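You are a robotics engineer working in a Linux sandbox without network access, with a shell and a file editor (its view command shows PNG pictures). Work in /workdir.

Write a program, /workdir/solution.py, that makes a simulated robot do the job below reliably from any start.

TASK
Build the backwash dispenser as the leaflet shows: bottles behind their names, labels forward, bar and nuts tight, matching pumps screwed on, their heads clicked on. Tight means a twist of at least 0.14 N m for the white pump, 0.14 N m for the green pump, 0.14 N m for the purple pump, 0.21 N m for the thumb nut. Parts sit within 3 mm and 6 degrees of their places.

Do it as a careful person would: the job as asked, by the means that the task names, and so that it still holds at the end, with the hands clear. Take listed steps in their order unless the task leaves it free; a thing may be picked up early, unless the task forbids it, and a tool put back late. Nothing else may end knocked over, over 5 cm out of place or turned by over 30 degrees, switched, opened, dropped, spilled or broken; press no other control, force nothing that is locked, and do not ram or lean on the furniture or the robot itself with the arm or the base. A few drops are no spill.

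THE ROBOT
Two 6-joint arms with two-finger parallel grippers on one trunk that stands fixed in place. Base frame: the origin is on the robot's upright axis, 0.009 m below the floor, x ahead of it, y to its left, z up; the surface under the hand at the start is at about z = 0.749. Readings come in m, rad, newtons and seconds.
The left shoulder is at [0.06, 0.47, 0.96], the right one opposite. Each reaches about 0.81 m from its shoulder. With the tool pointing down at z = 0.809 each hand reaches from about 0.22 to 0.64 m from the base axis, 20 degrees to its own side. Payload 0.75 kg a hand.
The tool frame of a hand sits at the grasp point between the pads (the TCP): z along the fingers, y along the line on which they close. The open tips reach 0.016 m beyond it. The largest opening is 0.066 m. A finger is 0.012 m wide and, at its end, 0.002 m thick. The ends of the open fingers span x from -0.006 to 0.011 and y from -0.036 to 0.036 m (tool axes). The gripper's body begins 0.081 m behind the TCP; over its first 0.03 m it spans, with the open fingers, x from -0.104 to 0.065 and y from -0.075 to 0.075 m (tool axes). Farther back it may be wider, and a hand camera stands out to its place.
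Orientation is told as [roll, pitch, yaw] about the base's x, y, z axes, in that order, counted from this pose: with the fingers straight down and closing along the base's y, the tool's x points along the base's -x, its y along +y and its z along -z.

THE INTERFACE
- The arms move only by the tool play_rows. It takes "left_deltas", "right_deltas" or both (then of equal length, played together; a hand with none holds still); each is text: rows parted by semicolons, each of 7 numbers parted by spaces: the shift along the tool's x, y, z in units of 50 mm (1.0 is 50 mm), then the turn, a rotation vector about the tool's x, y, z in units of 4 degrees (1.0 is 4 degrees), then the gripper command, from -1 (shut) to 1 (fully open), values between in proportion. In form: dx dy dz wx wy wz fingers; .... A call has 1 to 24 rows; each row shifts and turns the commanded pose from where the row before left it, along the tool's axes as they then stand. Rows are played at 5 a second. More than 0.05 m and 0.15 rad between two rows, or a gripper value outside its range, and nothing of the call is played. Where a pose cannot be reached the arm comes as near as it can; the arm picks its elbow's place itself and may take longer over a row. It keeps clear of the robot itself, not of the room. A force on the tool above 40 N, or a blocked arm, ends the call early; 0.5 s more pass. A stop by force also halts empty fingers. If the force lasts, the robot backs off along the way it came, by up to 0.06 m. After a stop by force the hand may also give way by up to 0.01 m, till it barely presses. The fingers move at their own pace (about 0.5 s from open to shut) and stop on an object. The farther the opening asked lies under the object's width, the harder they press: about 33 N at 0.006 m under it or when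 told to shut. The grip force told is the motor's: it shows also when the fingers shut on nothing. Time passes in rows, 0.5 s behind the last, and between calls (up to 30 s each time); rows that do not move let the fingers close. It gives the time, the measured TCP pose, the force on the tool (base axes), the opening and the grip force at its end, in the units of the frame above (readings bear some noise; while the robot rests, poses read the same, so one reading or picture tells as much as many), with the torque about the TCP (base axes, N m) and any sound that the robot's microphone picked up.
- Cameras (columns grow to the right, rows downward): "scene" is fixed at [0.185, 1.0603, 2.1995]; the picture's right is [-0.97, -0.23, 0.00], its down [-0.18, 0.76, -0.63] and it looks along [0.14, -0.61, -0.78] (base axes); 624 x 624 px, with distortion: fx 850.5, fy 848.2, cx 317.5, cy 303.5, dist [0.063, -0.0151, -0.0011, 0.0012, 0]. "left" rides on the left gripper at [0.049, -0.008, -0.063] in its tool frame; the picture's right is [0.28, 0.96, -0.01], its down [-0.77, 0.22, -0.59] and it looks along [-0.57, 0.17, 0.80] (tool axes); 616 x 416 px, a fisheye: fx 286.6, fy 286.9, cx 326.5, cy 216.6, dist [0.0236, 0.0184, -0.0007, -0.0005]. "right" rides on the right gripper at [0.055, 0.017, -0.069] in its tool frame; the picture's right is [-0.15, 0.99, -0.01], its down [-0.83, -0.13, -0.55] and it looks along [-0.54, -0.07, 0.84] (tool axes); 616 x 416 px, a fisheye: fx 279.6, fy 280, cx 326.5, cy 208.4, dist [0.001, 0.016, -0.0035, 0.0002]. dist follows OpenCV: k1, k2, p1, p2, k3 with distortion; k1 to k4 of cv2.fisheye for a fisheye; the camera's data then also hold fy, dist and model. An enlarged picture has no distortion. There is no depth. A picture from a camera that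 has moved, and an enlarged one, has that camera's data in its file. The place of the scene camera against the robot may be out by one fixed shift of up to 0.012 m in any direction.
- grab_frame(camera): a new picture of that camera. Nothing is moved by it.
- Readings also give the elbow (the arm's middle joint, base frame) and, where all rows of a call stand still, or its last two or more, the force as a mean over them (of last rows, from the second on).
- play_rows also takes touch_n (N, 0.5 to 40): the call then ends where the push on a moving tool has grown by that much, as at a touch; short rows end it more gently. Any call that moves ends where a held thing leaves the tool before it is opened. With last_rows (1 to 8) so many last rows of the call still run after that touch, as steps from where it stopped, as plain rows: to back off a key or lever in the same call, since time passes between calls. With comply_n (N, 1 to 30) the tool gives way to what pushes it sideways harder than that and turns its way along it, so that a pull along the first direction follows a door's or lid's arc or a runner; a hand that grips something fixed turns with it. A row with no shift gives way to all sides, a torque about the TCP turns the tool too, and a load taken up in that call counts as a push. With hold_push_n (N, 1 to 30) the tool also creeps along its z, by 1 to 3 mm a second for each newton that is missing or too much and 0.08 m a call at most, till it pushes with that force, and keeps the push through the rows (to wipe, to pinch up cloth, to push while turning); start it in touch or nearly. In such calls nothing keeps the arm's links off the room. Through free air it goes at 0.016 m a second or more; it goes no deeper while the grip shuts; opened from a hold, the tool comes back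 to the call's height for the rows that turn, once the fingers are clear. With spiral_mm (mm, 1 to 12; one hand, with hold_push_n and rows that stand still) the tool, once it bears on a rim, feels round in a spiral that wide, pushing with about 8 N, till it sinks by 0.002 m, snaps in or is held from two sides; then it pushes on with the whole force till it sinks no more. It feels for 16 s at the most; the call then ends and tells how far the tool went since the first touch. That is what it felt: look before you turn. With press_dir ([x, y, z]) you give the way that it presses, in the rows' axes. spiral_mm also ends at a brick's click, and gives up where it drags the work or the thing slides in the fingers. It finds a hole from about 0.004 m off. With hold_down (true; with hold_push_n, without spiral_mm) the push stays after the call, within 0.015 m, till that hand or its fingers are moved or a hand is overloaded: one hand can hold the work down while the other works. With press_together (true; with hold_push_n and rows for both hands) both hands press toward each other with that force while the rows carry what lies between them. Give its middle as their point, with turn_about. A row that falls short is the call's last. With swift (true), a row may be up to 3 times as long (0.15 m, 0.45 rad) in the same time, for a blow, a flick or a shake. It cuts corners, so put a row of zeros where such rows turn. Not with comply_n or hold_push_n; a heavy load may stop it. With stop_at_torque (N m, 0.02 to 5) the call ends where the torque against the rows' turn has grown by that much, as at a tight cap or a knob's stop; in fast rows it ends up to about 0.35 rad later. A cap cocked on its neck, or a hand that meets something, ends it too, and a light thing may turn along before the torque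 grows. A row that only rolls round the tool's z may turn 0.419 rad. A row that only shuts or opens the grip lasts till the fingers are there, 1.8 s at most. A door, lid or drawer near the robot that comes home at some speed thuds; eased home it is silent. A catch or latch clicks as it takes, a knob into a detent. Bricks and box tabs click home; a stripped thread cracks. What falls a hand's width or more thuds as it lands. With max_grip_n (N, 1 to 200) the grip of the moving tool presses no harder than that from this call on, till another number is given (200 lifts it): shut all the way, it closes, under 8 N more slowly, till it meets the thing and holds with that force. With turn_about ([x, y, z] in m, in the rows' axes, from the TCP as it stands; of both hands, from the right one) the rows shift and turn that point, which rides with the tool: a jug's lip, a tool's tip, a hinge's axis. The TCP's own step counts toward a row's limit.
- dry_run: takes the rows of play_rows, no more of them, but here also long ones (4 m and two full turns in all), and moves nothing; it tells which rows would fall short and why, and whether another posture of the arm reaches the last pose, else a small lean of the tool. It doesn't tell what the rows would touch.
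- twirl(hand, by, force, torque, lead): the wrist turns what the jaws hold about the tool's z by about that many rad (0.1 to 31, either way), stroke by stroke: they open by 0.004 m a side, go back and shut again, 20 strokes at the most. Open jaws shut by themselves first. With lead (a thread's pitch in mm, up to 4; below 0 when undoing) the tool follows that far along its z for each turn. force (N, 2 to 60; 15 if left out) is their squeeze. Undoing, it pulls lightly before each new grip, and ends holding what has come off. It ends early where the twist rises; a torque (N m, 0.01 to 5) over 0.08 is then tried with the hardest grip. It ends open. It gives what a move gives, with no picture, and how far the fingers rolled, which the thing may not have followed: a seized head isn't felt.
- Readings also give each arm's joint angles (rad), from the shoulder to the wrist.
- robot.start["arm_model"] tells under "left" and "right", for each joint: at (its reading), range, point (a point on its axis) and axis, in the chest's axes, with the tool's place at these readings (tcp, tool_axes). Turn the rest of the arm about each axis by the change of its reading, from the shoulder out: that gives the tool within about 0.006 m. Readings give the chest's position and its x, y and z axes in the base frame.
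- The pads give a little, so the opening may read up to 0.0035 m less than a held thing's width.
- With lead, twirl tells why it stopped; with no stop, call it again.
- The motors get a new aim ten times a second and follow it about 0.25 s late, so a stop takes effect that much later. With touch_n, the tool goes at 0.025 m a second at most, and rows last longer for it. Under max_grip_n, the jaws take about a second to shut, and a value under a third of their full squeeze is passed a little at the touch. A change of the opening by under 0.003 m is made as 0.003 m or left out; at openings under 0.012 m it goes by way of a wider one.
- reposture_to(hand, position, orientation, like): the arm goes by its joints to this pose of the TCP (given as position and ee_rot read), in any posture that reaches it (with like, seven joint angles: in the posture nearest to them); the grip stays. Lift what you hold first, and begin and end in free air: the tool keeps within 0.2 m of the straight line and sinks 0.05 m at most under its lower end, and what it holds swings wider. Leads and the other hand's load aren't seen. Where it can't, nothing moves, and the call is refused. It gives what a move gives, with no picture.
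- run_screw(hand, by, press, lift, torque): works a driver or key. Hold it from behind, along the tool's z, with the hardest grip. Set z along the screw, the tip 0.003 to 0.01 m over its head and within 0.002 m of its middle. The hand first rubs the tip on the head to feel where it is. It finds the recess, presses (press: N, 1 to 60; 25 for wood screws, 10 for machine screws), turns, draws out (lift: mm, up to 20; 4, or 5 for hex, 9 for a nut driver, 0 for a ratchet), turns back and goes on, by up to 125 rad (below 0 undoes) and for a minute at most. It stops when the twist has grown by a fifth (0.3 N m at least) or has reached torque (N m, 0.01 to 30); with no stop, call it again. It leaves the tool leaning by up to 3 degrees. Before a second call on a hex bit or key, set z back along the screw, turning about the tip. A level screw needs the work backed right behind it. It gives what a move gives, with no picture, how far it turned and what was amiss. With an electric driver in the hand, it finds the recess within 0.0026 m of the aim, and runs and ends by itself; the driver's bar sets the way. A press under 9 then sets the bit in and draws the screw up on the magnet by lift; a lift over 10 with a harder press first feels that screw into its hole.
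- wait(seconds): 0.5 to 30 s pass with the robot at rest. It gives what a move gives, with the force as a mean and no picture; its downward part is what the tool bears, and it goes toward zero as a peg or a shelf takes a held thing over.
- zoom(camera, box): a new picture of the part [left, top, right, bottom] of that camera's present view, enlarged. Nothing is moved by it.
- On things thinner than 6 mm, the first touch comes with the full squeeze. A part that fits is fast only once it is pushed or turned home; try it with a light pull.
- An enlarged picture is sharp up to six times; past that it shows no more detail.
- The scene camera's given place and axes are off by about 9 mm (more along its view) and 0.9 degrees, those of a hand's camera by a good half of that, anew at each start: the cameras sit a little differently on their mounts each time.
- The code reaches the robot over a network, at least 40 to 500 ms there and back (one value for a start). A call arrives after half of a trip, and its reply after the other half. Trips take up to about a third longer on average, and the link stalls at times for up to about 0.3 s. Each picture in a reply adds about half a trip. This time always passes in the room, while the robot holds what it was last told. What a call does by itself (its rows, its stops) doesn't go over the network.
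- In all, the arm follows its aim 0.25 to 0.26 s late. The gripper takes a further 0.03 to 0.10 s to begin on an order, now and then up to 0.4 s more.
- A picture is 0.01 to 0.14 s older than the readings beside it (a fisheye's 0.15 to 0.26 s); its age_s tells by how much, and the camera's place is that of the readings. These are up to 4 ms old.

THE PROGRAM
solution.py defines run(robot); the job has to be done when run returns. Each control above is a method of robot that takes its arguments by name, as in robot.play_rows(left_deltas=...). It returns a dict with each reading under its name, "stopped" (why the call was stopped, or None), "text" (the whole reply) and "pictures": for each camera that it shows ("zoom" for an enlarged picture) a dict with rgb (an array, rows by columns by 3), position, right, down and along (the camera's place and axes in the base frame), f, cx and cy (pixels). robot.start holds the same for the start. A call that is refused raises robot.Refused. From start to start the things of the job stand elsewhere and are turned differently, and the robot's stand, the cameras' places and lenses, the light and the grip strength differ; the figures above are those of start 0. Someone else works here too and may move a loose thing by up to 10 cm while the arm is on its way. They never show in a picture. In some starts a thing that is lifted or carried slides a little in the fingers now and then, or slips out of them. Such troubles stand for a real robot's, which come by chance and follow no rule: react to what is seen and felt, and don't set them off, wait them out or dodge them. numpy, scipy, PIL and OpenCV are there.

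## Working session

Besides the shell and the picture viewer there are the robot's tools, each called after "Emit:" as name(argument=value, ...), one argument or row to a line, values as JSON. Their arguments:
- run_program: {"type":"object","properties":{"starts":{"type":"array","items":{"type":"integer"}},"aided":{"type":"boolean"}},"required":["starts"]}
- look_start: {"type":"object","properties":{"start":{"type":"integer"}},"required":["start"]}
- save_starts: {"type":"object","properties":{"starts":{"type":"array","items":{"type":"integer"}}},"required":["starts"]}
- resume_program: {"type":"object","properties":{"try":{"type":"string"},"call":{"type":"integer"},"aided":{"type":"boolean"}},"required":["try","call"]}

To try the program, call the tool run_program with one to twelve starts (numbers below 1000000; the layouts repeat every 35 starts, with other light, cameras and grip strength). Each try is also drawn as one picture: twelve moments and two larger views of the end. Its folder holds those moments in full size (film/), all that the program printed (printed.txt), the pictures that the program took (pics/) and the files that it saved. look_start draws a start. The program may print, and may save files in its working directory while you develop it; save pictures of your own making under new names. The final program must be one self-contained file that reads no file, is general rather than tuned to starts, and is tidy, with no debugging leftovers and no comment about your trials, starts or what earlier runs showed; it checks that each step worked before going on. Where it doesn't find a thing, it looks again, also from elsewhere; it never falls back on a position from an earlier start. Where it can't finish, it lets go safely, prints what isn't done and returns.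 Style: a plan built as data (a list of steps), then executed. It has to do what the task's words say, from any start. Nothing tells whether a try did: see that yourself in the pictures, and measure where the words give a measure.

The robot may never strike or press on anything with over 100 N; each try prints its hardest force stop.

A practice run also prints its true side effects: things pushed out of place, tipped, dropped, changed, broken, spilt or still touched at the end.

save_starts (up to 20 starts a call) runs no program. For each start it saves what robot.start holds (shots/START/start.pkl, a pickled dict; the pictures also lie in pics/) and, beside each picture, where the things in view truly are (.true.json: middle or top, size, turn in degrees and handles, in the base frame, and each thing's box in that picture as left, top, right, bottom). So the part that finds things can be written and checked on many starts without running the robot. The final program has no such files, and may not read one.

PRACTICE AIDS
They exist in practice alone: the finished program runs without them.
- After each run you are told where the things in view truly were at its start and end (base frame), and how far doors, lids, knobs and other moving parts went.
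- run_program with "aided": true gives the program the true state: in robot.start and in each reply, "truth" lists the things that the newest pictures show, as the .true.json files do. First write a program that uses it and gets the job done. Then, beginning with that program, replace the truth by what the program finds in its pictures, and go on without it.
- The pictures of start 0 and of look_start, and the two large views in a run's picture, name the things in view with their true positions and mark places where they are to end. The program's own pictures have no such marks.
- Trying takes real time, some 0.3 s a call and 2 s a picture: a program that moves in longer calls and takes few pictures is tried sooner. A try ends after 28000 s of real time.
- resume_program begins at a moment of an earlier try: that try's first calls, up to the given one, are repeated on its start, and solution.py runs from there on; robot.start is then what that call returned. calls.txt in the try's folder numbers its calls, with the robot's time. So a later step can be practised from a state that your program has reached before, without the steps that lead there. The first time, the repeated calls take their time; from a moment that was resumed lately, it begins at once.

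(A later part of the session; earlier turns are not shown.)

```bash
cd /workdir && cat src/g_plan.py
```

```text
# ---------------------------------------------------------------- choosing grips, places and ways

# In millimetres: height of the pads' middle on the thing, how far the tips reach past it, width of the thing there,
# opening to come with. In radians: greatest lean of the tool, direction of the fingers' flat side on the thing and
# how far that may be off.
Grip = namedtuple("Grip", "height depth width opening lean facing sector")
GRIPS = {
    "bottle": Grip(108, 8, 22.3, 46, 0.7, 0, np.pi),
    "bar": Grip(3.5, 6.5, 41.2, 60, 0.6, 0, 0.01),
    "nut": Grip(8.5, 5.5, 25.2, 40, 0.8, 0, np.pi),
    "pump": Grip(9.5, 7, 30.3, 44, 1.1, 0, np.pi),
    "head": Grip(15, 9, 22.5, 40, 0.7, np.pi / 2, 0.7),
}
FALLEN_GRIPS = {
    "bottle": GRIPS["bottle"]._replace(height=58, depth=10, width=49.6, opening=72),
    "nut": GRIPS["nut"]._replace(depth=4),
    "pump": GRIPS["pump"],
    "head": GRIPS["head"]._replace(height=2.5, depth=3.5, width=19.5, opening=36),
}
# Millimetres over its seat at which a thing is clear of everything, meets its host, has surely gone in,
# and comes to rest without screwing or pressing.
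Descent = namedtuple("Descent", "clear mouth caught loose")
DESCENTS = {
    "bottle": Descent(130, 20, 10, 0),
    "bar": Descent(52, 26, 15.5, 0),
    "nut": Descent(42, 12, 9.8, 6.5),
    "pump": Descent(108, 13, 10.8, 7.5),
    "head": Descent(38, 9, 7.8, 5),
}
YAWS, LEANS = np.arange(48) * np.pi / 24, np.arange(12) / 10
ATTITUDES = np.array([[tool_pose([0, 0, 0], yaw, lean) for yaw in YAWS] for lean in LEANS])
# The bar is taken between the ends of its rest, or beyond them.
BAR_ATTITUDES = np.array([[tool_pose(along * heading(yaw), yaw, lean) for yaw in YAWS]
                          for along in (0, -0.07, 0.07) for lean in LEANS[:7]])
TURNED = (np.arange(len(YAWS))[:, None] + np.arange(len(YAWS))) % len(YAWS)
PAD, TIP = 0.003, 0.016  # the middle of the finger tips, along the tool's x and z
HOVER, SWEEP = 0.03, 0.08
Leg = namedtuple("Leg", "arm grip goal cost")  # grip: the tool's pose in the thing's frame
NO_LEG = Leg(None, None, None, np.inf)


def hand_balls(opening):
    """Balls that wrap the hand: middles in the tool's frame, and radii."""
    balls = [(3 + x * (6 + 23 * back), side * (500 * opening + 2 + y * 22 * back), 16 - 66 * back, 1 + 6 * back)
             for back in (0, 0.15, 0.35, 0.65, 1) for x, y in ((-1, 0.3), (0, 1), (1, 0.3)) for side in (-1, 1)]
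    balls += [(x, y, -85, 20) for x in (-12, 12) for y in range(-60, 61, 30)]
    balls += [(55, y, -77, 17) for y in (-10, 10)] + [(x, 0, -117, 34) for x in (-95, -50, 25)]
    balls += [(0, 0, z, 48) for z in (-125, -165, -205)]
    return np.array(balls) / 1000


def clearance(poses, balls, things, table):
    """The least room between the balls, carried to each of the poses, and the things or the table."""
    middles = carried(poses, balls[:, :3])
    distances = middles[..., 2] - table
    for thing in things:
        distances = np.minimum(distances, thing.distance(middles))
    return np.min(distances - balls[:, 3], -1)


def grip_for(thing):
    return (FALLEN_GRIPS if thing.has_fallen else GRIPS)[thing.kind]


def opening_for(thing):
    return min(grip_for(thing).opening * thing.size / 1000, FULL_OPENING)


def grips_on(thing, attitudes=ATTITUDES):
    """The tool's pose in the thing's frame, for each attitude."""
    grip, attitudes = grip_for(thing), BAR_ATTITUDES if thing.kind == "bar" else attitudes
    return frame([0, 0, grip.height * thing.size / 1000]) @ attitudes @ frame([-PAD, 0, grip.depth / 1000 - TIP])


def tool_costs(rig, thing, tools, rise, obstacles=None, extra=0.0):
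    """For each arm, how ill each tool pose serves to take or put the thing. Without obstacles, only reach counts."""
    raised = frame(UP * rise) @ tools
    costs = np.array([0.7 * arm.strain(tools) + 0.3 * arm.strain(raised) for arm in rig.arms])
    lean = angle_between(tools[..., :3, 2], -UP)
    costs += np.where(lean < LEANS[-1] + 0.03, lean ** 2, np.inf) + 20 * tools[..., 2, 1] ** 2 + extra
    usable = np.isfinite(costs).any(0)
    if obstacles is not None:
        way = np.array([frame(UP * height) for height in (0.005, min(rise, HOVER))])[:, None] @ tools[usable]
        balls = hand_balls(opening_for(thing))
        table = rig.bench.height + np.where(balls[:, 2] > -0.02, -0.008, 0.005)  # only the finger tips may graze it
        room = clearance(way, balls, obstacles, table).min(0)
        costs[:, usable] += np.where(room > 0, 4 * np.maximum(1 - room / 0.008, 0) ** 2, np.inf)
        for tried in rig.tried:  # where the same grip comes up again, it didn't work
            costs += 1.5 * np.exp(-np.sum(((tools - tried) * [2, 2, 2, 40]) ** 2, (-1, -2)))
    return costs


def grip_costs(rig, thing, pose, rise, obstacles=None):
    """How ill each grip (arm, lean, yaw) suits the thing when it stands at pose."""
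    grip, grips = GRIPS[thing.kind], grips_on(thing)
    off, lean = np.abs(wrap(YAWS - grip.facing, np.pi)) / grip.sector, angle_between(grips[..., :3, 2], -UP)
    extra = np.where((off <= 1) & (lean < grip.lean + 0.01), 0.2 * off ** 2 * (grip.sector < 1), np.inf)
    if thing.kind == "bar":
        extra += (grips[..., 0, 3] / 0.04) ** 2 + 2 * np.maximum(lean - 0.3, 0)
    return tool_costs(rig, thing, pose @ grips, rise, obstacles, extra)


def cheapest_legs(first, second):
    """For each turn of the thing on its way, the least cost of one grip that serves both ends."""
    return (first[:, :, None] + second[:, :, TURNED]).min((0, 1, 3))


def best_leg(rig, thing, first, second, goal, turn):
    costs = first + second[:, :, TURNED[turn]]
    hand, lean, yaw = np.unravel_index(costs.argmin(), costs.shape)
    return Leg(rig.arms[hand], grips_on(thing)[lean, yaw], goal @ frame(axes=rot_z(YAWS[turn])), costs.min())


def alike_turns(thing):
    """The turns with which the thing sits equally well in its seat."""
    return np.arange(0, len(YAWS), {"nut": 1, "pump": 1, "bar": len(YAWS) // 2}.get(thing.kind, len(YAWS)))


def descent_of(thing):
    return Descent(*np.array(DESCENTS[thing.kind]) * thing.size / 1000)


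def seat_rise(thing):
    return descent_of(thing).clear


def lift_of(thing):
    """How far the thing has to rise straight up from where it is."""
    if thing.is_over_seat:
        return max(seat_rise(thing) - gap(thing.seat, thing.pose)[2], HOVER)
    return 0.1 * thing.size if thing.kind == "pump" and not thing.has_fallen else HOVER


def pick_costs(rig, thing):
    return grip_costs(rig, thing, thing.pose, lift_of(thing), rig.bench.but(thing))


def direct_leg(rig, thing, seat):
    """The best single grip that takes the thing from where it is to its seat."""
    first = pick_costs(rig, thing)
    last = tool_costs(rig, thing, seat @ grips_on(thing), seat_rise(thing), rig.bench.but(thing))
    turns = alike_turns(thing)
    return best_leg(rig, thing, first, last, seat, turns[cheapest_legs(first, last)[turns].argmin()])


class Floor:
    """A map of the table whose cells tell, bit by bit, which things are near. The last bit is the table's edge."""

    CELL = 0.004
    CORNER = np.array([0.0, -0.8])

    def __init__(self, bench, margins, edge_margin):
        places = self.CORNER + self.CELL * np.stack(np.indices((240, 400)), -1)
        self.bits = ((bench.in_from_edge(places) < edge_margin) | (places[..., 0] < 0.22)) << len(margins)
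        for bit, (thing, margin) in enumerate(margins.items()):
            for height in (0.005, 0.016):
                self.bits |= (thing.distance(np.insert(places, 2, bench.height + height, -1)) < margin) << bit

    def under(self, points):
        """The bits that any point in each set of points has."""
        cells = np.clip((points[..., :2] - self.CORNER) / self.CELL + 0.5, 0, np.array(self.bits.shape) - 1).astype(int)
        return np.bitwise_or.reduce(self.bits[cells[..., 0], cells[..., 1]], -1)


def footprint(thing):
    """Points some 2 cm apart that cover the thing as seen from above, in its own frame."""
    points = thing.shape.edges(10 * UP) * [thing.size, thing.size, 0]
    points = points[np.argsort(-norm(points))]
    return points[np.unique(np.round(points / 0.022), axis=0, return_index=True)[1]]


def staging_leg(rig, thing, seat, keep_clear=()):
    """The best way to a free place on the table from which one grip takes the thing to its seat."""
    bench = rig.bench
    others = bench.but(thing)
    small = thing.kind in ("nut", "head")
    tall = ("base", "bottle", "stand", "leaflet")
    margins = {other: 0.06 if small and other.kind in tall else 0.025 for other in others}
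    margins.update({ghost: 0.03 for ghost in keep_clear})
    margins.update({ghost: 0.07 for ghost in keep_clear[-1:] if small})
    floor = Floor(bench, margins, 0.015)
    first, last = pick_costs(rig, thing), grip_costs(rig, thing, seat, seat_rise(thing), None if keep_clear else others)
    last = last[:, :, TURNED[alike_turns(thing)]].min(2)
    outlines = np.array([footprint(thing) @ rot_z(yaw).T for yaw in YAWS])

    def rated(place, obstacles=None):
        free = floor.under(place + outlines) == 0
        if not free.any():
            return np.inf, None
        middle = tool_costs(rig, thing, frame(place) @ grips_on(thing), HOVER, obstacles)
        costs = np.where(free, cheapest_legs(first, middle) + np.minimum(cheapest_legs(last, middle), 20), np.inf)
        way = norm(place - thing.place) + norm(place - seat[:3, 3])
        return costs.min() + way, best_leg(rig, thing, first, middle, frame(place), costs.argmin())

    places = sorted(bench.places(0.025), key=lambda place: rated(place)[0])
    for first_place in range(0, 60, 6):
        options = [rated(place, others) for place in places[first_place:first_place + 6]]
        cost, leg = min(options, key=lambda option: option[0])
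        if np.isfinite(cost):
            return leg._replace(cost=cost)
    return NO_LEG


def roomy_places(rig, thing):
    """Places on the table that are far from all else, and handy for the arm that is nearest to the thing."""
    bench = rig.bench
    places = bench.places(0.04)
    room = np.min([bench.in_from_edge(places)] + [other.distance(places + UP * 0.01) for other in bench.but(thing)], 0)
    stretch = np.maximum(rig.nearest_arm(thing.place).distance(places) - 0.5, 0)
    return places[np.argsort(0.5 * stretch + 0.05 * norm(places - thing.place) - room)[:9]]


def tipping_legs(rig, thing, turn, tilts):
    """Ways to tip a fallen thing about the line on which the fingers close, to each tilt that it can rest with.

    The tilts rise from 0. Each way's cost includes that of the further ways that it takes to get the thing upright.
    """
    others, places = rig.bench.but(thing), roomy_places(rig, thing)
    body = np.insert(thing.shape.edges(np.ones(3))[::5] * thing.size, 3, 0.01, 1)
    grips = grips_on(thing, np.array([tool_pose([0, 0, 0], side - turn, lean)
                                      for side in (0, np.pi) for lean in np.arange(-np.pi, np.pi, 0.05)]))
    first, onward = tool_costs(rig, thing, thing.pose @ grips, HOVER, others), None
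    for tilt in tilts:
        stance, rise = resting(thing.kind, thing.size, turn, tilt), HOVER
        goals = np.array([frame(place, rot_z(yaw)) @ stance for place in places for yaw in YAWS[::3]])
        on_table = rig.bench.in_from_edge((goals @ grips[0])[:, :3, 3]) > 0.03
        goals = goals[on_table & (clearance(goals, body, others, 0) > 0)]
        if thing.kind == "pump" and tilt == 0:  # it can stand only in its seat
            goals, rise = np.array([thing.seat @ frame(axes=rot_z(yaw)) for yaw in YAWS]), seat_rise(thing)
        if not len(goals):
            return
        costs = tool_costs(rig, thing, goals[:, None] @ grips, rise, others)
        costs += (5 + (costs + onward).min((0, 2)) if tilt else norm(goals[:, :3, 3] - thing.seat[:3, 3]))[:, None]
        onward, costs = costs.min(1, keepdims=True), costs + first[:, None]
        hand, goal, grip = np.unravel_index(costs.argmin(), costs.shape)
        yield Leg(rig.arms[hand], grips[grip], goals[goal], costs.min())


def righting_leg(rig, thing):
    """The first of the ways that get a fallen thing upright."""
    kind = KINDS[thing.kind]
    tilts = sorted({0} | {tilt for _, tilt in kind.falls if tilt < tilt_of(thing.pose) + 0.7})
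    if tilts[-1] < 2:
        turn = -bearing(-thing.pose[2])
        turn -= wrap(turn, kind.period) if thing.kind == "bottle" else 0
        turns = [turn + aside for aside in (0, -0.2, 0.2, -0.4, 0.4)[:{"head": 1, "bottle": 3}.get(thing.kind)]]
    else:
        turns = [turn for turn, tilt in kind.falls if tilt < 2] if kind.period else YAWS[:24:6]
    legs = [leg for turn in turns for leg in tipping_legs(rig, thing, turn, tilts)]
    return min(legs, key=lambda leg: leg.cost, default=NO_LEG)


def plan_sweep(rig, thing):
    """The arm, the tool's first pose and its shift that best push a thing to where there is more room and reach."""
    bench, balls, options = rig.bench, hand_balls(0), []
    body = thing.outer(thing.shape.edges(thing.inner(thing.place + 10 * UP))) - thing.middle
    others, ghost = bench.but(thing), np.insert(body + thing.middle, 3, 0.0, 1)
    for way in map(heading, YAWS[::2]):
        behind = 0.012 - np.min(body[np.abs(np.cross(way, body)[:, 2]) < 0.015] @ way)
        shifts = np.array([frame(0.05 * UP)] + [frame(length * way) for length in np.linspace(0, SWEEP, 5)])
        room = clearance(shifts[1:] @ frame(0.003 * UP), ghost, others, 0)
        if room.min() < min(room[0] - 0.001, 0.005) or bench.in_from_edge(thing.middle + SWEEP * way) < 0.05:
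            continue
        tools = shifts[:, None, None] @ frame(thing.middle - behind * way) @ ATTITUDES @ frame([-PAD, 0, 0.004 - TIP])
        free = clearance(tools, balls, others, bench.height - 0.002).min(0) > 0.001
        free &= clearance(tools[1], balls, [thing], 0) > 0
        for arm in rig.arms:
            costs = np.where(free, arm.strain(tools).max(0) + LEANS[:, None] ** 2, np.inf) - 30 * room[-1] \
                + 40 * max(arm.distance(thing.middle + SWEEP * way), 0.45)
            options.append((costs.min(), arm, tools[1].reshape(-1, 4, 4)[costs.argmin()], SWEEP * way))
    cost, *plan = min(options, key=lambda option: option[0], default=[np.inf])
    if not np.isfinite(cost):
        raise Setback(f"the fingers can't get at the {thing}", thing)
    return plan


STATIONS = np.array([-POST, -PITCH, 0, PITCH, POST]) / (2 * POST) + 0.5  # from one post to the other
MOVING_PRICE = {"nut": 0.8, "head": 0.8, "bottle": 1.2, "bar": 3.0}
Pull = namedtuple("Pull", "end start goal")  # which post, from where to where


def base_faults(rig, posts, limit):
    """For each pair of post places, by how much it misses what the arms need, and what it costs them."""
    stations = posts[:, None, 0] + STATIONS[:, None] * (posts[:, None, 1] - posts[:, None, 0])
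    reach = {arm: arm.distance(stations) for arm in rig.arms}
    upright = np.minimum(*reach.values())
    along = 0.075 * unit(posts[:, 1] - posts[:, 0])
    pump_arm, bottle_arm, bar_arm = (rig.nearest_arm(rig.bench.all(kind)[0].place)
                                     for kind in ("pump", "bottle", "bar"))
    bar_wrist = np.minimum(bar_arm.distance(stations[:, 2] + along), bar_arm.distance(stations[:, 2] - along))
    missing = np.maximum(upright - limit, 0).sum(1) + np.maximum(reach[pump_arm][:, 1:4] - 0.655, 0).sum(1)
    cost = 12 * np.maximum(upright - 0.52, 0).sum(1) + np.clip((bar_wrist - 0.54) / 0.1, 0, 1) * 20 \
        + np.clip((reach[pump_arm] - 0.62) / 0.07, 0, 1).sum(1) * 1.5 \
        + np.clip((reach[bottle_arm][:, 1:4] - 0.63) / 0.05, 0, 1).sum(1) * 1.5
    return missing, cost


def towed(posts, ends, shifts):
    """Both posts along pulls on one of them. The other post trails like a trailer's axle."""
    which = np.arange(len(posts))
    head, tail = posts[which, ends] @ [1, 1j], posts[which, 1 - ends] @ [1, 1j]
    shift = (shifts @ [1, 1j])[:, None] * np.linspace(0.125, 1, 8)
    length = np.abs(head - tail)[:, None]
    slant = 2 * np.arctan(np.tan(np.angle((head - tail)[:, None] / shift) / 2) * np.exp(-np.abs(shift) / length))
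    head = head[:, None] + shift
    pair = np.stack([head, head - length * np.exp(1j * (np.angle(shift) + slant))], -1)
    pair = np.where(ends[:, None, None] == 0, pair, pair[..., ::-1])
    return np.stack([pair.real, pair.imag], -1)


def can_tow(arm, starts, shifts):
    """Roughly, whether the arm can hold a post all along each pull with a finger behind it."""
    ends = np.stack([starts, starts + shifts])
    out, way = unit(ends.mean(0) - arm.shoulder[:2]), unit(shifts)
    along = np.sum(out * way, -1)[:, None]
    out = unit(unit(out - along * way) + np.clip(along, -0.5, 0) * way)
    return (arm.distance(ends).max(0) < 0.555) | (arm.distance(ends - 0.12 * out).max(0) < 0.56)


def base_between(base, posts):
    return Thing("base", frame([*posts.mean(0), base.pose[2, 3]], rot_z(bearing(posts[1] - posts[0]))), base.size)


def plan_pulls(rig, chance):
    """Pulls that bring the base where each nut and pump can be turned from straight above.

    Gives the pulls, the things that are in their way, and the base along that way.
    """
    bench, base = rig.bench, rig.bench.base
    posts = base.outer([[-POST / 1000, 0, 0], [POST / 1000, 0, 0]])[None, :, :2]
    rim = footprint(base)
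    here = np.vstack([apply(base.pose, rim + UP * height) for height in (0.005, 0.016)])
    others = [thing for thing in bench.but(base) if thing.kind not in ("pump", "stud")]
    margins = {thing: min(0.02, thing.distance(here).min() - 0.004) for thing in others}
    on_the_way = Floor(bench, margins, min(0.003, bench.in_from_edge(here).min() - 0.004))
    at_the_end = Floor(bench, {t: 0.055 if t.kind in ("nut", "head") else m for t, m in margins.items()}, 0.0)
    prices = np.array([MOVING_PRICE.get(thing.kind, 1000) for thing in others] + [1000])

    def touched(floor, pairs):
        along = unit(pairs[..., 1, :] - pairs[..., 0, :])
        axes = np.stack([along, along[..., ::-1] * [-1, 1]], -2)
        middles = pairs.mean(-2).reshape(len(pairs), -1, 2)
        return np.bitwise_or.reduce([floor.under(middles + (point @ axes).reshape(middles.shape))
                                     for point in rim[:, :2]])

    def price(bits):
        return (bits[:, None] >> np.arange(len(prices)) & 1) @ prices

    spent, bits, stories, best = np.zeros(1), np.zeros(1, int), [()], (500, None, None)
    for count in range(6):
        missing, cost = base_faults(rig, posts, 0.547 if count else 0.556)
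        in_the_way = bits | touched(at_the_end, posts)
        total = spent + cost + price(in_the_way) + 1000 * (missing > 0)
        if total.min() < best[0]:
            best = total.min(), stories[total.argmin()], in_the_way[total.argmin()]
        promise = spent + 0.5 * cost + price(bits) + 12 * missing
        order = [k for k in np.argsort(promise) if spent[k] + price(bits[k:k + 1])[0] + 1 < best[0]]
        if not order:
            break
        distinct = np.sort(np.unique(np.round(posts[order] / 0.035), axis=0, return_index=True)[1])[:150]
        parents = chance.choice(np.array(order)[distinct], 24000)
        ends = chance.integers(2, size=len(parents))
        shifts = unit(chance.normal(size=(len(parents), 2))) * (0.012 + 0.29 * chance.random((len(parents), 1)) ** 1.5)
        starts = posts[parents, ends]
        held = np.any([can_tow(arm, starts, shifts) for arm in rig.arms], axis=0)
        steady = np.sum(shifts * unit(posts[parents, 1 - ends] - starts), -1) < 0.09
        parents, ends, shifts, starts = (values[held & steady] for values in (parents, ends, shifts, starts))
        ways = towed(posts[parents], ends, shifts)
        posts, bits = ways[:, -1], bits[parents] | touched(on_the_way, ways)
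        spent = spent[parents] + 1 + 3 * norm(shifts)
        stories = [stories[parent] + ((Pull(end, start, start + shift), way),)
                   for parent, end, start, shift, way in zip(parents, ends, starts, shifts, ways)]
    _, story, in_the_way = best
    if story is None:
        raise Failed("there is no way to draw the base within reach")
    ghosts = [base] + [base_between(base, pair) for _, way in story for pair in way]
    return [pull for pull, _ in story], [thing for bit, thing in enumerate(others) if in_the_way >> bit & 1], ghosts
```

```bash
cd /workdir && cat src/e_fit.py; grep -n "def refit" -A 62 src/f_bench.py
```

```text
# ---------------------------------------------------------------- fitting shapes to pictures

FAINT = 0.02  # the step in log brightness per pixel that counts as half an edge
DRAWS = np.random.default_rng(0).standard_normal((1500, 7))
DRAWS[0] = 0


def outline(thing, view, others):
    """The thing's visible edge points: pixels, normals, and how its shift, turn and size move them across the edge."""
    local = thing.shape.edges(thing.inner(view.eye))
    points = thing.outer(local)
    seen = view.sees(points, [thing, *others])
    points = points[seen]
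    pixels = view.project(points)
    along = unit(view.project(thing.outer(local + 1e-4 * thing.shape.tangents)[seen]) - pixels)
    normals = along[:, ::-1] * [1, -1]
    depth = (points - view.eye) @ view.pose[:3, 2]
    slope = np.c_[normals * view.f, -np.sum(normals * (pixels - view.centre), 1)] @ view.pose[:3, :3].T / depth[:, None]
    lever = points - thing.place
    return pixels, normals, np.c_[slope, np.cross(lever, slope), np.sum(lever * slope, 1)]


def edge_profiles(view, pixels, normals, reach):
    """The strength of edges that run square to each normal, at whole pixels from -reach to reach."""
    offsets = np.arange(-reach - 1, reach + 2)
    grid = pixels[:, None, None] + normals[:, None, None] * offsets[:, None, None] \
        + (normals[:, ::-1] * [1, -1])[:, None, None] * np.array([-1, 1])[:, None]
    values = sample(view.log, grid)
    middle = values[:, :, 0] + values[:, :, 1]
    across, along = norm(middle[:, 2:] - middle[:, :-2]) / 4, norm(values[:, 1:-1, 0] - values[:, 1:-1, 1]) / 2
    return np.maximum(across - along, 0)


def nearest_edges(view, pixels, normals, reach):
    """How far along each normal the likeliest edge lies, and how clear it is (0 to 1)."""
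    strength = edge_profiles(view, pixels, normals, reach + 1)
    before, middle, after = strength[:, :-2], strength[:, 1:-1], strength[:, 2:]
    offsets = np.arange(-reach, reach + 1)
    merit = np.sqrt(middle) * ((middle >= before) & (middle > after)) * np.exp(-(offsets / (reach + 1)) ** 2)
    at = np.arange(len(pixels)), merit.argmax(1)
    fine = 0.5 * (after[at] - before[at]) / np.maximum(2 * middle[at] - before[at] - after[at], 1e-6)
    clear = middle[at] ** 2 / (middle[at] ** 2 + FAINT ** 2) * (merit[at] > 0)
    return offsets[at[1]] + np.clip(fine, -0.5, 0.5), clear


def leeway(across, height, yaw=0.0, tilt=0.0, size=0.0):
    return np.diag([across, across, height, tilt, tilt, yaw, size])


def fit(thing, views, spread, others=()):
    """Move the thing, within about spread, to where its edges lie on those in the views.

    Gives the share of its visible edges that the views bear out.
    """
    pose, size = thing.pose, thing.size
    others = [other for other in others if other is not thing and norm(other.place - pose[:3, 3]) < 0.3]

    def outlines(amounts):
        change = spread @ amounts
        thing.pose, thing.size = nudged(pose, change[:6]), size * (1 + change[6])
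        found = [(view, *outline(thing, view, others)) for view in views]
        return [entry for entry in found if len(entry[1]) >= 12]

    amounts = np.zeros(7)
    found = outlines(amounts)
    views = [entry[0] for entry in found]
    if not views:
        return 0.0
    every = sum(len(entry[1]) for entry in found) // 300 + 1
    effect = np.vstack([entry[3][::every] for entry in found]) @ spread
    doubt = np.median(norm(effect))
    reach = int(np.clip(4 * doubt, 6, 80))
    profiles = np.vstack([edge_profiles(view, pixels[::every], normals[::every], reach)
                          for view, pixels, normals, _ in found])
    profiles = profiles / (profiles + 2 * FAINT)
    from_same_place = np.array([sum(norm(other.eye - view.eye) < 0.001 for other in views) for view, *_ in found])
    votes = np.repeat(from_same_place ** -0.7, [len(pixels[::every]) for _, pixels, *_ in found])
    votes = votes / votes.sum()
    trials, scatter = 1.3 * DRAWS, np.eye(7)
    for _ in range(6):
        merit = ndimage.gaussian_filter1d(profiles, max(0.25 * np.median(norm(effect @ scatter)), 0.5), axis=1)
        columns = np.clip(trials @ effect.T + reach + 0.5, 0, 2 * reach).astype(int)
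        best = trials[np.argsort(0.001 * np.sum(trials ** 2, 1) - merit[np.arange(len(merit)), columns] @ votes)[:20]]
        scatter = 0.6 * np.linalg.cholesky(np.cov(best.T) + 1e-4 * np.eye(7))
        trials = np.repeat(best, len(DRAWS) // 20, axis=0) + DRAWS @ scatter.T
    amounts = best[0]
    support = 0.0
    for width in (0.0012, 0.0008, 0.0006, 0.0005, 0.0005):
        normal, pull, borne, expected = np.eye(7), -amounts, 0.0, 1e-9
        for view, pixels, normals, effect in outlines(amounts):
            detail = np.median(norm(effect[:, :3]))
            offset, clear = nearest_edges(view, pixels, normals, 2 + int(width * detail))
            noise = 0.5 + 0.25 * width * detail
            weight = clear / (1 + (offset / noise) ** 2) / (1.5 * noise) ** 2
            effect = effect @ spread
            normal, pull = normal + effect.T * weight @ effect, pull + effect.T @ (weight * offset)
            borne += detail * np.sum(clear * np.exp(-(offset / (2 * noise)) ** 2))
            expected += detail * len(clear)
        amounts, support = amounts + np.linalg.solve(normal, pull), borne / expected
    outlines(amounts)
    return support


class Overhead:
    """The edges of several views, laid over one another on level planes. They agree where an edge has that height."""

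    CELL = 0.002
    CORNER = np.array([0.1, -0.72])
    CELLS = (384, 720)

    def __init__(self, views):
        self.views, self.spectra = views, {}
        self.places = self.CORNER + self.CELL * np.stack(np.indices(self.CELLS), -1)

    def flat(self, view, z):
        """The view's picture on the plane at height z, and how much it counts in each cell."""
        image, free = (view.from_above(image, [*self.CORNER, z], self.CELL, self.CELLS)
                       for image in (view.log, view.free))
        way = np.insert(self.places[4::8, 4::8], 2, z, axis=-1) - view.eye
        detail = np.clip(0.001 * view.f * -way[..., 2] / norm(way) ** 2, 0, 1) * (way @ view.pose[:3, 2] > 0.02)
        return image, free * cv2.resize(np.float32(detail ** 2), self.CELLS[::-1])

    def edges(self, z):
        """For each cell a complex number: its size is the edge's clearness, its angle twice the edge's direction."""
        total, weights = np.zeros(self.CELLS, np.complex64), 0.3
        for view in self.views:
            image, weight = self.flat(view, z)
            gx, gy = (cv2.Sobel(image, -1, *order, scale=1 / 8) for order in ((0, 1), (1, 0)))
            xx, yy, xy = (cv2.transform(product, np.ones((1, 3))) for product in (gx * gx, gy * gy, gx * gy))
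            share = weight / (xx + yy + (2 * FAINT) ** 2)
            total.real += (yy - xx) * share
            total.imag -= 2 * xy * share
            weights = weights + weight
        return total / weights

    def candidates(self, kind, stance, size):
        """Likely poses of a kind of thing, best first: the stance, turned about the upright and shifted about."""
        shape, sky = KINDS[kind].shape, 10 * stance[2, :3]
        period = KINDS[kind].period if abs(stance[2, 2]) > 0.9 else 2 * np.pi
        points, tangents = apply(stance, size * shape.edges(sky)), shape.tangents @ stance[:3, :3].T
        on_top = (np.abs(tangents[:, 2]) < 0.6) & ~shape.hides(shape.edges(sky), sky, -0.001)
        layers = np.round((points[on_top, 2].max() - points[:, 2]) / 0.005)
        found, counts = np.unique(layers[on_top], return_counts=True)
        levels = {round(np.median(points[level, 2]), 3): level
                  for level in (on_top & (layers == layer) for layer in found[counts > 0.3 * counts.max()])}
        for z in levels.keys() - self.spectra.keys():
            self.spectra[z] = fft.fft2(self.edges(z))
        strokes = (tangents @ [1, 1j, 0]) ** 2
        grain = strokes[np.any(list(levels.values()), axis=0)].mean()
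        strokes *= 1 - (abs(sky[2]) < 9) * (strokes * grain.conj()).real  # so that a mere line doesn't pass for it
        best, best_yaw = np.zeros(self.CELLS, np.float32), np.zeros(self.CELLS)
        for yaw in np.arange(0, period + 1e-6, 0.009 / np.ptp(points[:, :2], axis=0).max()):
            spectrum = 0
            for z, level in levels.items():
                cells = np.round(points[level] @ rot_z(yaw).T / self.CELL).astype(int)
                stencil = np.zeros(self.CELLS, np.complex64)
                np.add.at(stencil, tuple(cells.T[:2]), strokes[level] * np.exp(2j * yaw))
                spectrum = spectrum + self.spectra[z] * fft.fft2(stencil).conj()
            score = fft.ifft2(spectrum).real
            best_yaw[score > best] = yaw
            best = np.maximum(best, score)
        peaks = sorted(zip(*np.nonzero((best == ndimage.maximum_filter(best, 13)) & (best > 0.2 * best.max()))),
                       key=lambda cell: -best[cell])
        return (frame([*self.places[cell], 0], rot_z(best_yaw[cell])) @ stance for cell in peaks)
240:    def refit(self, thing, views, spread, guesses=(), least=BORNE_OUT, head_start=0.015):
241-        """Fit the thing to the views, from its pose or from the guesses, of which the first gets a head start.
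242-
243-        False, and no change, if the views don't show it.
244-        """
245-        shape, others = thing.shape, self.but(thing)
246-        if thing is self.base and all(bottle.mounted for bottle in self.all("bottle")) and not self.one("bar").mounted:
247-            shape, others = loaded_base_shape(), self.but(thing, *self.all("bottle"))
248-        trials = [Thing(thing.kind, pose, thing.size, shape) for pose in guesses or [thing.pose]]
249-        supports = [fit(trial, views, spread, others) for trial in trials]
250-        seen = max(supports) > least
251-        if seen:
252-            supports[0] += head_start
253-            self.move(thing, trials[np.argmax(supports)].pose)
254-        return seen
255-
256-    def make_out(self, thing, views, spread):
257-        """Refit a thing that stands free. A head may have spun round. False if it isn't as it was thought to be."""
258-        if thing.kind == "head" and self.refit(thing, views, spread):
259-            face_spout_forward(thing, views, self.but(thing))
260-            spread = spread * [0.3, 0.3, 0.3, 1, 1, 1, 1]
261-        return self.refit(thing, views, spread) and not self.proves_overturned(thing, views)
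262-
263-    def proves_overturned(self, thing, views):
264-        """A nut on its head passes for a standing one, so it counts as standing only if that fits clearly better."""
265-        if thing.kind != "nut" or thing.has_fallen or thing.is_over_seat:
266-            return False
267-        overturned = thing.pose @ frame(thing.core, rot([np.pi, 0, 0])) @ frame(-thing.core)
268-        self.refit(thing, views, 0.35 * free_play(thing), [overturned, thing.pose], head_start=0.07)
269-        return thing.has_fallen
270-
271-    def in_from_edge(self, points):
272-        return np.min(points[..., :2] @ self.edges[:, :2].T + self.edges[:, 2], -1, initial=1.0)
273-
274-    def places(self, spacing):
275-        """A grid of places on the table."""
276-        grid = np.stack(np.meshgrid(np.arange(0.27, 0.63, spacing), np.arange(-0.55, 0.56, spacing), self.height), -1)
277-        return grid[self.in_from_edge(grid) > 0.01]
278-
279-    def has_room_for(self, thing):
280-        core = thing.outer([[0, 0, 0.01]])
281-        return self.in_from_edge(core)[0] > -0.02 and all(other.distance(core)[0] > 0.006 for other in self.things)
282-
283-    def search(self, overhead, kind, stance):
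284-        """What may be things of a kind that rest in that stance, clear of the known things, and how well each shows."""
285-        spread = leeway(0.003, 0.003, 0.04) if tilt_of(stance) < 0.1 else leeway(0.003, 0.001, 0.08, 0.02)
286-        if self.base.pose is None:
287-            spread = leeway(0.008, 0.008, 0.04, size=0.05)
288-        poses = overhead.candidates(kind, shifted(stance, UP * self.height), self.size)
289-        trials = filter(self.has_room_for, (Thing(kind, pose, self.size) for pose in poses))
290-        for thing in itertools.islice(trials, 3 if kind in ("base", "bar") else 20):
291-            if fit(thing, overhead.views, spread, self.things) > 0.5 * BORNE_OUT:
292-                if kind == "head":
293-                    face_spout_forward(thing, overhead.views, self.things)
294-                support = fit(thing, overhead.views, 0.3 * spread, self.things)
295-                thing.colour = self.colour_of(thing, overhead.views)
296-                yield support * self.in_sight(thing, overhead.views), thing
297-
298-    def colour_of(self, thing, views):
299-        """The thing's colour, if its kind has one. The table shows what cast the light and each camera give."""
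300-        if thing.kind not in PAINTED_RING:
301-            return None
302-        ring, values = thing.outer(Shape().circle(0, *PAINTED_RING[thing.kind], 12).points), [0.0]
```

```bash
cd /workdir && cat dev/log.py; cat exp/ck.py; cat exp/bar.py; ls cache/rc | tail -5; ls runs | tail -15
```

```text
# ======================= dev only
import pickle,os,re,time,glob,traceback
np.set_printoptions(precision=1,suppress=True,linewidth=220)
LOG=open('log.txt','w',buffering=1); G=dict(n=0,t=0,pic=0,rig=None,truth={},im=0,trace=None)
def log(*a): print('%d/%.0f'%(G['n'],G['t']),*a,file=LOG)
def print(*a,_p=print,**k): _p(*(a if k else [str(a)[:110]]),**k) if k or not str(a[0]).startswith('While') else None
def start_no(): return int(re.search(r'start(\d+)',os.getcwd()).group(1))
def txt(r): return ' | '.join(l for l in r['text'].split('\n') if l and not re.match(r'(left|right)[_ ]|chest|t:|stops so far',l))
LAST={}; TRAIL=[]
def watch():
    TRAIL.append((G['n'],G['truth']))
    for t in G['truth']:
        n=t['name']; c=np.array(t['centre'])
        if n=='thumb nut':
            L=LAST.setdefault(n,[])
            if not any(norm(c-x)<.005 for x in L):
                if len(L)>=2 and G.get('busy')!='nut': log('   MOVED nut',c*1e3,t['tilt'])
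                L.append(c)
            continue
        b=G.get('busy','?').split()
        if n in LAST and norm(c-LAST[n][0])>.005 and not(b[0] in n and n.endswith(b[-1])): log('   MOVED',n,(c-LAST[n][0])*1e3,'yaw',t['yaw']-LAST[n][1],'tilt',t['tilt'],'since',LAST[n][2])
        LAST[n]=c,t['yaw'],G['n']
class Spy:
    def __init__(s,r): s.r=r; s.start=r.start
    def __getattr__(s,k):
        f=getattr(s.r,k)
        if k=='Refused': return f
        def g(**kw):
            G['n']+=1; r=f(**kw); G['t']=r.get('t',G['t'])
            if k in('play_rows','wait') and txt(r): log('   !!',txt(r)[:230])
            if 'truth' in r: T=r['truth']; G['truth']=T['things'] if isinstance(T,dict) else T
            if 'truth' in r and k=='zoom': watch()
            return r
        return g
def tr(thing):
    c=[t for t in G['truth'] if (thing.colour or '') in t['name'] and t['name'].endswith(thing.kind)]
    if not c or thing.pose is None: return ''
    t=min(c,key=lambda t:norm(np.array(t['centre'])-thing.place)); return 'T%s y%d t%d'%(np.int_(np.array(t['centre'])*1e3),t['yaw'],t['tilt'])
def ps(P): return '%s y%.1f t%.1f'%(P[:3,3]*1e3,np.degrees(yaw_of(P)),np.degrees(tilt_of(P)))
def overlay(v,thing,others,size=420):
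    im=np.ascontiguousarray((255*(v.rgb[...,::-1]/255.)**.8).astype(np.uint8)); k=size/im.shape[0]; im=cv2.resize(im,None,fx=k,fy=k,interpolation=cv2.INTER_AREA)
    for x in (outline(thing,v,others)[0]+.5)*k-.5: cv2.circle(im,tuple((x*16).astype(int)),18,(0,0,255),-1,cv2.LINE_AA,4)
    return im
_fit=fit
def fit(thing,views,spread,others=()):
    s=_fit(thing,views,spread,others); G.get('fits') is None or G['fits'].append((s,thing,others)); return s
def patch(o,name):
    old=getattr(o,name) if o else globals()[name]
    def deco(f):
        w=lambda *a,**k:f(old,*a,**k)
        setattr(o,name,w) if o else globals().__setitem__(name,w)
    return deco
@patch(Bench,'refit')
def _(old,self,thing,views,spread,*a,**k):
    P=thing.pose; G['fits']=F=[]; ok=old(self,thing,views,spread,*a,**k); j=int(np.argmax([f[0]+.015*(f is F[0]) for f in F])); s,t,others=F[j]; G['im']+=1; G['fits']=None
    log('  fit#%d'%G['im'],thing,'%.2f'%s+(' ALT%d(%.2f)'%(j,F[0][0]) if j else ''),'' if ok else 'NO',gap(P,t.pose)*1e3,ps(t.pose),tr(thing))
    try: cv2.imwrite('f%03d.jpg'%G['im'],np.hstack([overlay(v,t,others) for v in views[:3]]))
    except Exception as e: log('overlay',e)
    return ok
@patch(Arm,'nudge')
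def _(old,self,key,shift,*a,**k):
    r=old(self,key,shift,*a,**k)
    if G['trace'] is not None: e=(apply(self.pose,key)-G['target'])*1e3; G['trace'].append('%.1f/%.1f'%(norm(e[:2]),e[2]))
    return r
@patch(Arm,'lower')
def _(old,self,key,target,mouth,*a,**k):
    e=(apply(self.pose,key)-target)*1e3; G['trace']=['%.1f/%.1f'%(norm(e[:2]),e[2])]; G['target']=target
    try: return old(self,key,target,mouth,*a,**k)
    finally: log('  lower m%.1f'%(mouth*1e3),*G['trace'],'F',self.force); G['trace']=None
@patch(Rig,'route')
def _(old,self,arm,goal):
    r=old(self,arm,goal)
    if G.get('routes'): log('  route',arm.hand,*[np.int_(arm.pose_at(q)[:3,3]*1e3) for q in r])
    return r
@patch(Rig,'survey')
def _(old,self,*parts):
    G['fresh']=1; log(' look_for',*map(str,parts)); P={t:t.pose for t in self.bench.parts}
    try: return old(self,*parts)
    finally:
        for t in self.bench.parts:
            if t.pose is not None and t.kind!='stud' and (P[t] is None or np.abs(P[t]-t.pose)[:3,3].max()>.003): log('   found',t,ps(t.pose),'s%.3f'%t.size)
@patch(None,'pick')
def _(old,rig,thing,leg):
    G['busy']='?'; T=thing.pose@leg.grip; log(' pick',thing,leg.arm.hand,'lean %.1f cost %.1f'%(np.pi-tilt_of(T),leg.cost),'r %.2f->%.2f'%(leg.arm.distance(thing.place),leg.arm.distance(leg.goal[:3,3])),'to',ps(leg.goal)); return old(rig,thing,leg)
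@patch(None,'grasp')
def _(old,arm,thing):
    G['busy']=str(thing)
    try: return old(arm,thing)
    finally: log('  grasp w%.1f g%.0f'%(arm.width*1e3,arm.reply[arm.hand+'_grasp_force']),arm.pose[:3,3]*1e3,tr(thing))
@patch(None,'is_seated')
def _(old,rig,arm,thing,*a):
    r=old(rig,arm,thing,*a); log('  seated',thing,r,seat_offset(thing)*1e3); return r
@patch(None,'roll')
def _(old,arm,angle,*a,**k):
    q=arm.q[5]; r=old(arm,angle,*a,**k); m=arm.reply[arm.hand+'_wrist_torque'][2]
    if arm.held: log('  yawfix %.1f'%(angle*1e3))
    if angle>1: log('  roll %.2f M%.2f'%(abs(arm.q[5]-q),m),arm.pose[:3,3]*1e3)
    G.setdefault('felt',[]).append(m); return r
@patch(None,'twist_up')
def _(old,*a):
    G['felt']=[]; r=old(*a); log('  twist',*G['felt']); return r
@patch(None,'plan_sweep')
def _(old,rig,thing):
    dump([],'sw',part=rig.bench.parts.index(thing)); r=old(rig,thing); G['busy']=str(thing); log(' SWEEP',thing,r[0].hand,r[1][:3,3]*1e3,r[2]*1e3); return r
@patch(None,'jog')
def _(old,rig,bar,swing): log(' JOG',swing); return old(rig,bar,swing)
@patch(None,'read_label')
def _(old,rig,b):
    n=len(rig.views); old(rig,b); log('  label',b,len(rig.views)-n,*['%.2f'%lettering(b,k,rig.views,rig.bench.but(b)) for k in range(4)])
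@patch(None,'lettering')
def _(old,b,side,views,others):
    r=old(b,side,views,others)
    if b.mounted: log('  front',b,'%.2f'%r); cv2.imwrite('front%d.jpg'%G['n'],cv2.resize(views[0].rgb[...,::-1],(200,200)))
    return r
@patch(None,'tow')
def _(old,rig,pull): G['busy']='base'; log(' tow',pull.end,pull.start*1e3,pull.goal*1e3); return old(rig,pull)
@patch(None,'colours_of_names')
def _(old,base,side,view,things):
    views=[view]; r=old(base,side,view,things); log('  names',side,['%.2f'%np.median(greenness(p,view,things)) for p in name_plates(base,side)],r)
    im=views[-1].rgb[...,::-1].copy()
    for x in views[-1].project(name_plates(base,side).reshape(-1,3)): cv2.circle(im,tuple(x.astype(int)),1,(0,0,255),-1)
    cv2.imwrite('names%d.jpg'%side,im); return r
RAW=[]
@patch(Arm,'lead_after')
def _(old,self,asked,moved): RAW.append((G['n'],self.hand=='left',*self.q,*asked,*moved,*self.force)); return old(self,asked,moved)
@patch(Arm,'slide')
def _(old,self,shift,pace=.003,**k):
    P=self.pose; r=old(self,shift,pace,**k)
    if pace>.005 and self.fingers<-.9 and not self.held: log('   pull',shift*1e3,gap(P,self.pose)[:3]*1e3,'F',self.force,'w%.1f'%(self.width*1e3))
    return r
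@patch(None,'is_home')
def _(old,rig,arm,thing,*a):
    r=old(rig,arm,thing,*a); log('  home',thing,r,seat_offset(thing)*1e3); return r
@patch(None,'recover')
def _(old,rig):
    try: return old(rig)
    except Exception as e: log('EXC in recover',type(e).__name__,e); raise
def state(rig,k=0):
    B=rig.bench
    return dict(k=k,n=G['n'],arms=[(a.errors,a.told_mount,a.lead,a.fingers) for a in rig.arms],scene=rig.scene.errors,B=(B.height,B.size,B.edges),missing=[B.parts.index(t) for t in B.missing],
      fix={n:(t.pose,t.size,t.shape.__dict__) for n,t in B.fixtures.items()},parts=[{**t.__dict__,'shape':None,'host':t.host and B.parts.index(t.host)} for t in B.parts])
def checkpoint(rig,k): pickle.dump(state(rig,k),open('/workdir/cache/ck/%d_%.1f.pkl'%(start_no(),G['t']),'wb'))
@patch(Bench,'search_at')
def _(old,B,part,views,place,hints):
    dump(views,'at',part=B.parts.index(part),place=place); t0=time.process_time(); s,t=old(B,part,views,place,hints); t.colour=part.colour; G['im']+=1
    log('  search#%d'%G['im'],part,place*1e3,'v%d %.2f'%(len(views),s),ps(t.pose),tr(t),'%.0fs'%(time.process_time()-t0))
    cv2.imwrite('f%03d.jpg'%G['im'],np.hstack([overlay(v,t,B.things) for v in views[-4:]])); return s,t
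@patch(Bench,'confirm')
def _(old,B,views,*a):
    if B.is_known: dump(views,'sv')
    return old(B,views,*a)
@patch(None,'righting_leg')
def _(old,rig,thing): dump([],'rl',part=rig.bench.parts.index(thing)); return old(rig,thing)
def dump(views,tag,**extra):
        T={}
        for k,tr_ in TRAIL[-max(len(views),1):]:
            for x in tr_: T[x['name'],tuple(np.round(x['centre'],2))*('nut' in x['name'])]=x
        V=[dict(jpg=cv2.imencode('.jpg',v.rgb,[1,98])[1],**{k:x for k,x in v.__dict__.items() if k in('f','centre','pose','tool','opening','blinds')}) for v in views]
        pickle.dump({**state(G['rig']),'views':V,'truth':list(T.values()),**extra},open('/workdir/cache/rc/%s_%d_%s.pkl'%(os.getcwd().split('/')[-1].replace('start',''),G['n'],tag),'wb'))
@patch(Rig,'__init__')
def _(old,rig,robot):
    old(rig,robot); G['rig']=rig; D=G.get('ck')
    if D:
        B=rig.bench
        for a,x in zip(rig.arms,D['arms']): a.errors,a.told_mount,a.lead,a.fingers=x
        rig.scene.errors=D['scene']; B.height,B.size,B.edges=D['B']; B.missing=[]
        for n,(P,s,d) in D['fix'].items(): sh=Shape(); sh.__dict__.update(d); B.fixtures[n]=Thing(n,P,s,sh)
        for t,d in zip(B.parts,D['parts']): t.__dict__.update({**d,'shape':t.shape,'host':None if d['host'] is None else B.parts[d['host']]})
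def judge(robot):
    T=robot.grab_frame(camera='scene').get('truth')
    if not T: return
    T=G['truth']; b=[t for t in T if t['name']=='dispenser base'][0]; s=b['size'][0]/.31; B=frame(b['centre'][:2]+[b['foot_top_z'][0]],rot_z(np.radians(b['yaw'])))
    for t in sorted(T,key=lambda t:t['name'].split()[-1]):
        k=t['name'].split()[-1]; top={'bottle':130,'bar':109,'nut':122.7,'pump':151.2,'head':163.7}.get(k)
        if top: p=apply(inverse(B),t['centre'][:2]+[t['foot_top_z'][1]])*1e3/s; log('J',t['name'],p-[0,0,top],'%d'%wrap(t['yaw']-b['yaw'],360),t['tilt'])
_run=run
def run(robot):
    robot=Spy(robot); k0=0; G['t']=robot.start['t']
    if robot.start['t']>1:
        f=min(glob.glob('/workdir/cache/ck/%d_*.pkl'%start_no()),key=lambda f:abs(float(f.split('_')[-1][:-4])-robot.start['t']))
        G['ck']=pickle.load(open(f,'rb')); k0=G['ck']['k']; G['n']=G['ck']['n']; log('resume',f)
        robot.start={**robot.start,**robot.wait(seconds=.5)}
        robot.start['pictures']={c:robot.grab_frame(camera=c)['pictures'][c] for c in HANDS+('scene',)}
    def wrapped(k,st):
        def f(rig,*a):
            if k<k0 or k>=G.get('stop',99): return
            if k and not any(x.held for x in rig.arms) and not rig.bench.missing: checkpoint(rig,k)
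            log('STEP',k,st.text,'cpu%.0f'%time.process_time())
            try: return st.action(rig,*a)
            except Exception as e: log('EXC',type(e).__name__,e); raise
        return st._replace(action=f)
    PLAN[:]=[wrapped(k,st) for k,st in enumerate(PLAN)]
    try: _run(robot)
    except Exception: log(traceback.format_exc()); print(traceback.format_exc()[-300:])
    judge(robot); np.save('raw.npy',np.array(RAW)); pickle.dump(TRAIL,open('trail.pkl','wb'))
exec(open('/workdir/exp/sv.py').read())
np.set_printoptions(precision=1,suppress=True,linewidth=200)
class FR: pass
def ckrig(name):
    r=FR(); r.start=pickle.load(open(([f for f in ['/workdir/shots/%s/start.pkl'%name.split('_')[0]] if glob.glob(f)]+['/workdir/shots/0/start.pkl'])[0],'rb')); rig=Rig(r); D=pickle.load(open('/workdir/cache/ck/%s.pkl'%name,'rb')); B=rig.bench
    for a,x in zip(rig.arms,D['arms']): a.errors,a.told_mount,a.lead,a.fingers=x
    rig.scene.errors=D['scene']; B.height,B.size,B.edges=D['B']; B.missing=[]
    for n,(P,s,d) in D['fix'].items(): sh=Shape(); sh.__dict__.update(d); B.fixtures[n]=Thing(n,P,s,sh)
    for t,d in zip(B.parts,D['parts']): t.__dict__.update({**d,'shape':t.shape,'host':None if d['host'] is None else B.parts[d['host']]})
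    return rig
def topview(rig,extra=(),k=500):
    B=rig.bench; X,Y=np.meshgrid(np.arange(.85,0,-1/k),np.arange(.65,-.65,-1/k),indexing='ij'); P=np.stack([X,Y,X*0+B.height+.008],-1); im=np.full(X.shape+(3,),255,np.uint8)
    im[B.in_from_edge(P)<0]=200
    for a in rig.arms: im[np.abs(a.distance(P)-.55)<.6/k]=(255,150,0)
    for t in B.things+list(extra): im[np.minimum(t.distance(P),t.distance(P+UP*.008))<.001]={'bottle':(0,150,0),'bar':(0,0,0),'nut':(0,0,255),'head':(255,0,255),'base':(150,80,80)}.get(t.kind,(90,150,190))
    return im
def loadcase(f):
    D=pickle.load(open(f,'rb')); rig=ckrig(D['ck']); c,k=D['lost'].split(); p=rig.bench.one(k,c); rig.bench.missing=[p]; p.mounted=False
    return rig,p,[mkview(v) for v in D['views']],D['truth']
CASES=sorted(glob.glob('/workdir/cache/case_*.pkl'))
MID={'bottle':[0,0,.059],'pump':[0,0,-.0254],'head':[0,-.0112,.0105],'nut':[0,0,.007]}
def allcases():
    for f in CASES: yield f[-12:-4],lambda f=f:loadcase(f)
    for n in range(35,41):
        for k in (0,1,5,6):
            def g(n=n,k=k):
                rig=ckrig('%d_9999.0'%n); B=rig.bench; D=pickle.load(open('/workdir/cache/drop%d.pkl'%n,'rb')); M=B.all('head')+B.all('nut')+B.all('pump')[:2]+B.all('bottle')[:2]
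                for m,P in zip(M,pickle.load(open('/workdir/cache/dropposes%d.pkl'%n,'rb'))):
                    if P is None: B.missing.append(m)
                    else: m.pose=P
                B.lose(M[k]); return rig,M[k],[mkview(v) for v in D['views']],[t for t in D['truth'] if t['name'].endswith(M[k].kind) and M[k].colour in t['name']][0]
            yield 'drop%d_%d'%(n,k),g
def rcrig(name):
    f=name if '/' in name else sorted(glob.glob('/workdir/cache/rc/%s*.pkl'%name))[0]; D=pickle.load(open(f,'rb'))
    r=FR(); r.start=pickle.load(open('/workdir/shots/0/start.pkl','rb')); rig=Rig(r); B=rig.bench
    for a,x in zip(rig.arms,D['arms']): a.errors,a.told_mount,a.lead,a.fingers=x
    rig.scene.errors=D['scene']; B.height,B.size,B.edges=D['B']; B.missing=[B.parts[k] for k in D['missing']]
    for n,(P,s,d) in D['fix'].items(): sh=Shape(); sh.__dict__.update(d); B.fixtures[n]=Thing(n,P,s,sh)
    for t,d in zip(B.parts,D['parts']): t.__dict__.update({**d,'shape':t.shape,'host':None if d['host'] is None else B.parts[d['host']]})
    return rig,[mkview(v) for v in D['views']],D
import re,glob,sys,numpy as np
def nums(s): return [float(x) for x in re.findall(r'-?\d+\.?\d*',s)]
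for r in sys.argv[1:]:
  for f in sorted(glob.glob('runs/%s_start*/log.txt'%r)):
    L=open(f).read().split('\n'); on=False; out=[]; pos=None
    for l in L:
        if 'STEP 7' in l: on=True
        if 'STEP 8' in l: break
        if not on: continue
        if re.search(r'fit#\d+ bar',l):
            m=re.findall(r'\[([^\]]*)\]',l); pos=np.array(nums(m[1]))
        if 'pick bar' in l: out.append('|'+l.split('pick bar ')[1][0]+' '+re.search(r'lean (\S+)',l).group(1)+' '+re.search(r'r (\S+) to',l).group(1)); first=True
        if 'grasp' in l and pos is not None:
            p=np.array(nums(re.findall(r'\[([^\]]*)\]',l)[0])); out.append('off%d'%np.linalg.norm((p-pos)[:2]))
        m=re.search(r'lower m(2\d|3\d)\.\d (.*) F',l)
        if m: out.append('h'+m.group(2).split()[-1].split('/')[1])
        if 'first touch' in l: out.append('f%d'%round(-1e3*nums(l.split('touch:')[1])[2]))
        if 'seated bar' in l: out.append('OK' if 'True' in l else 'NO')
        if 'EXC' in l: out.append('EXC')
        if 'JOG' in l: out.append('JOG')
    if out: print(f.split('/')[1].replace('start',''),' '.join(out)[:150])
075_201_567_sv.pkl
075_201_574_at.pkl
075_201_592_at.pkl
075_201_592_rl.pkl
075_201_954_sv.pkl
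071_start183
073_start183
074_start183
075_start190
075_start191
075_start192
075_start193
075_start194
075_start195
075_start196
075_start197
075_start198
075_start199
075_start200
075_start201
```

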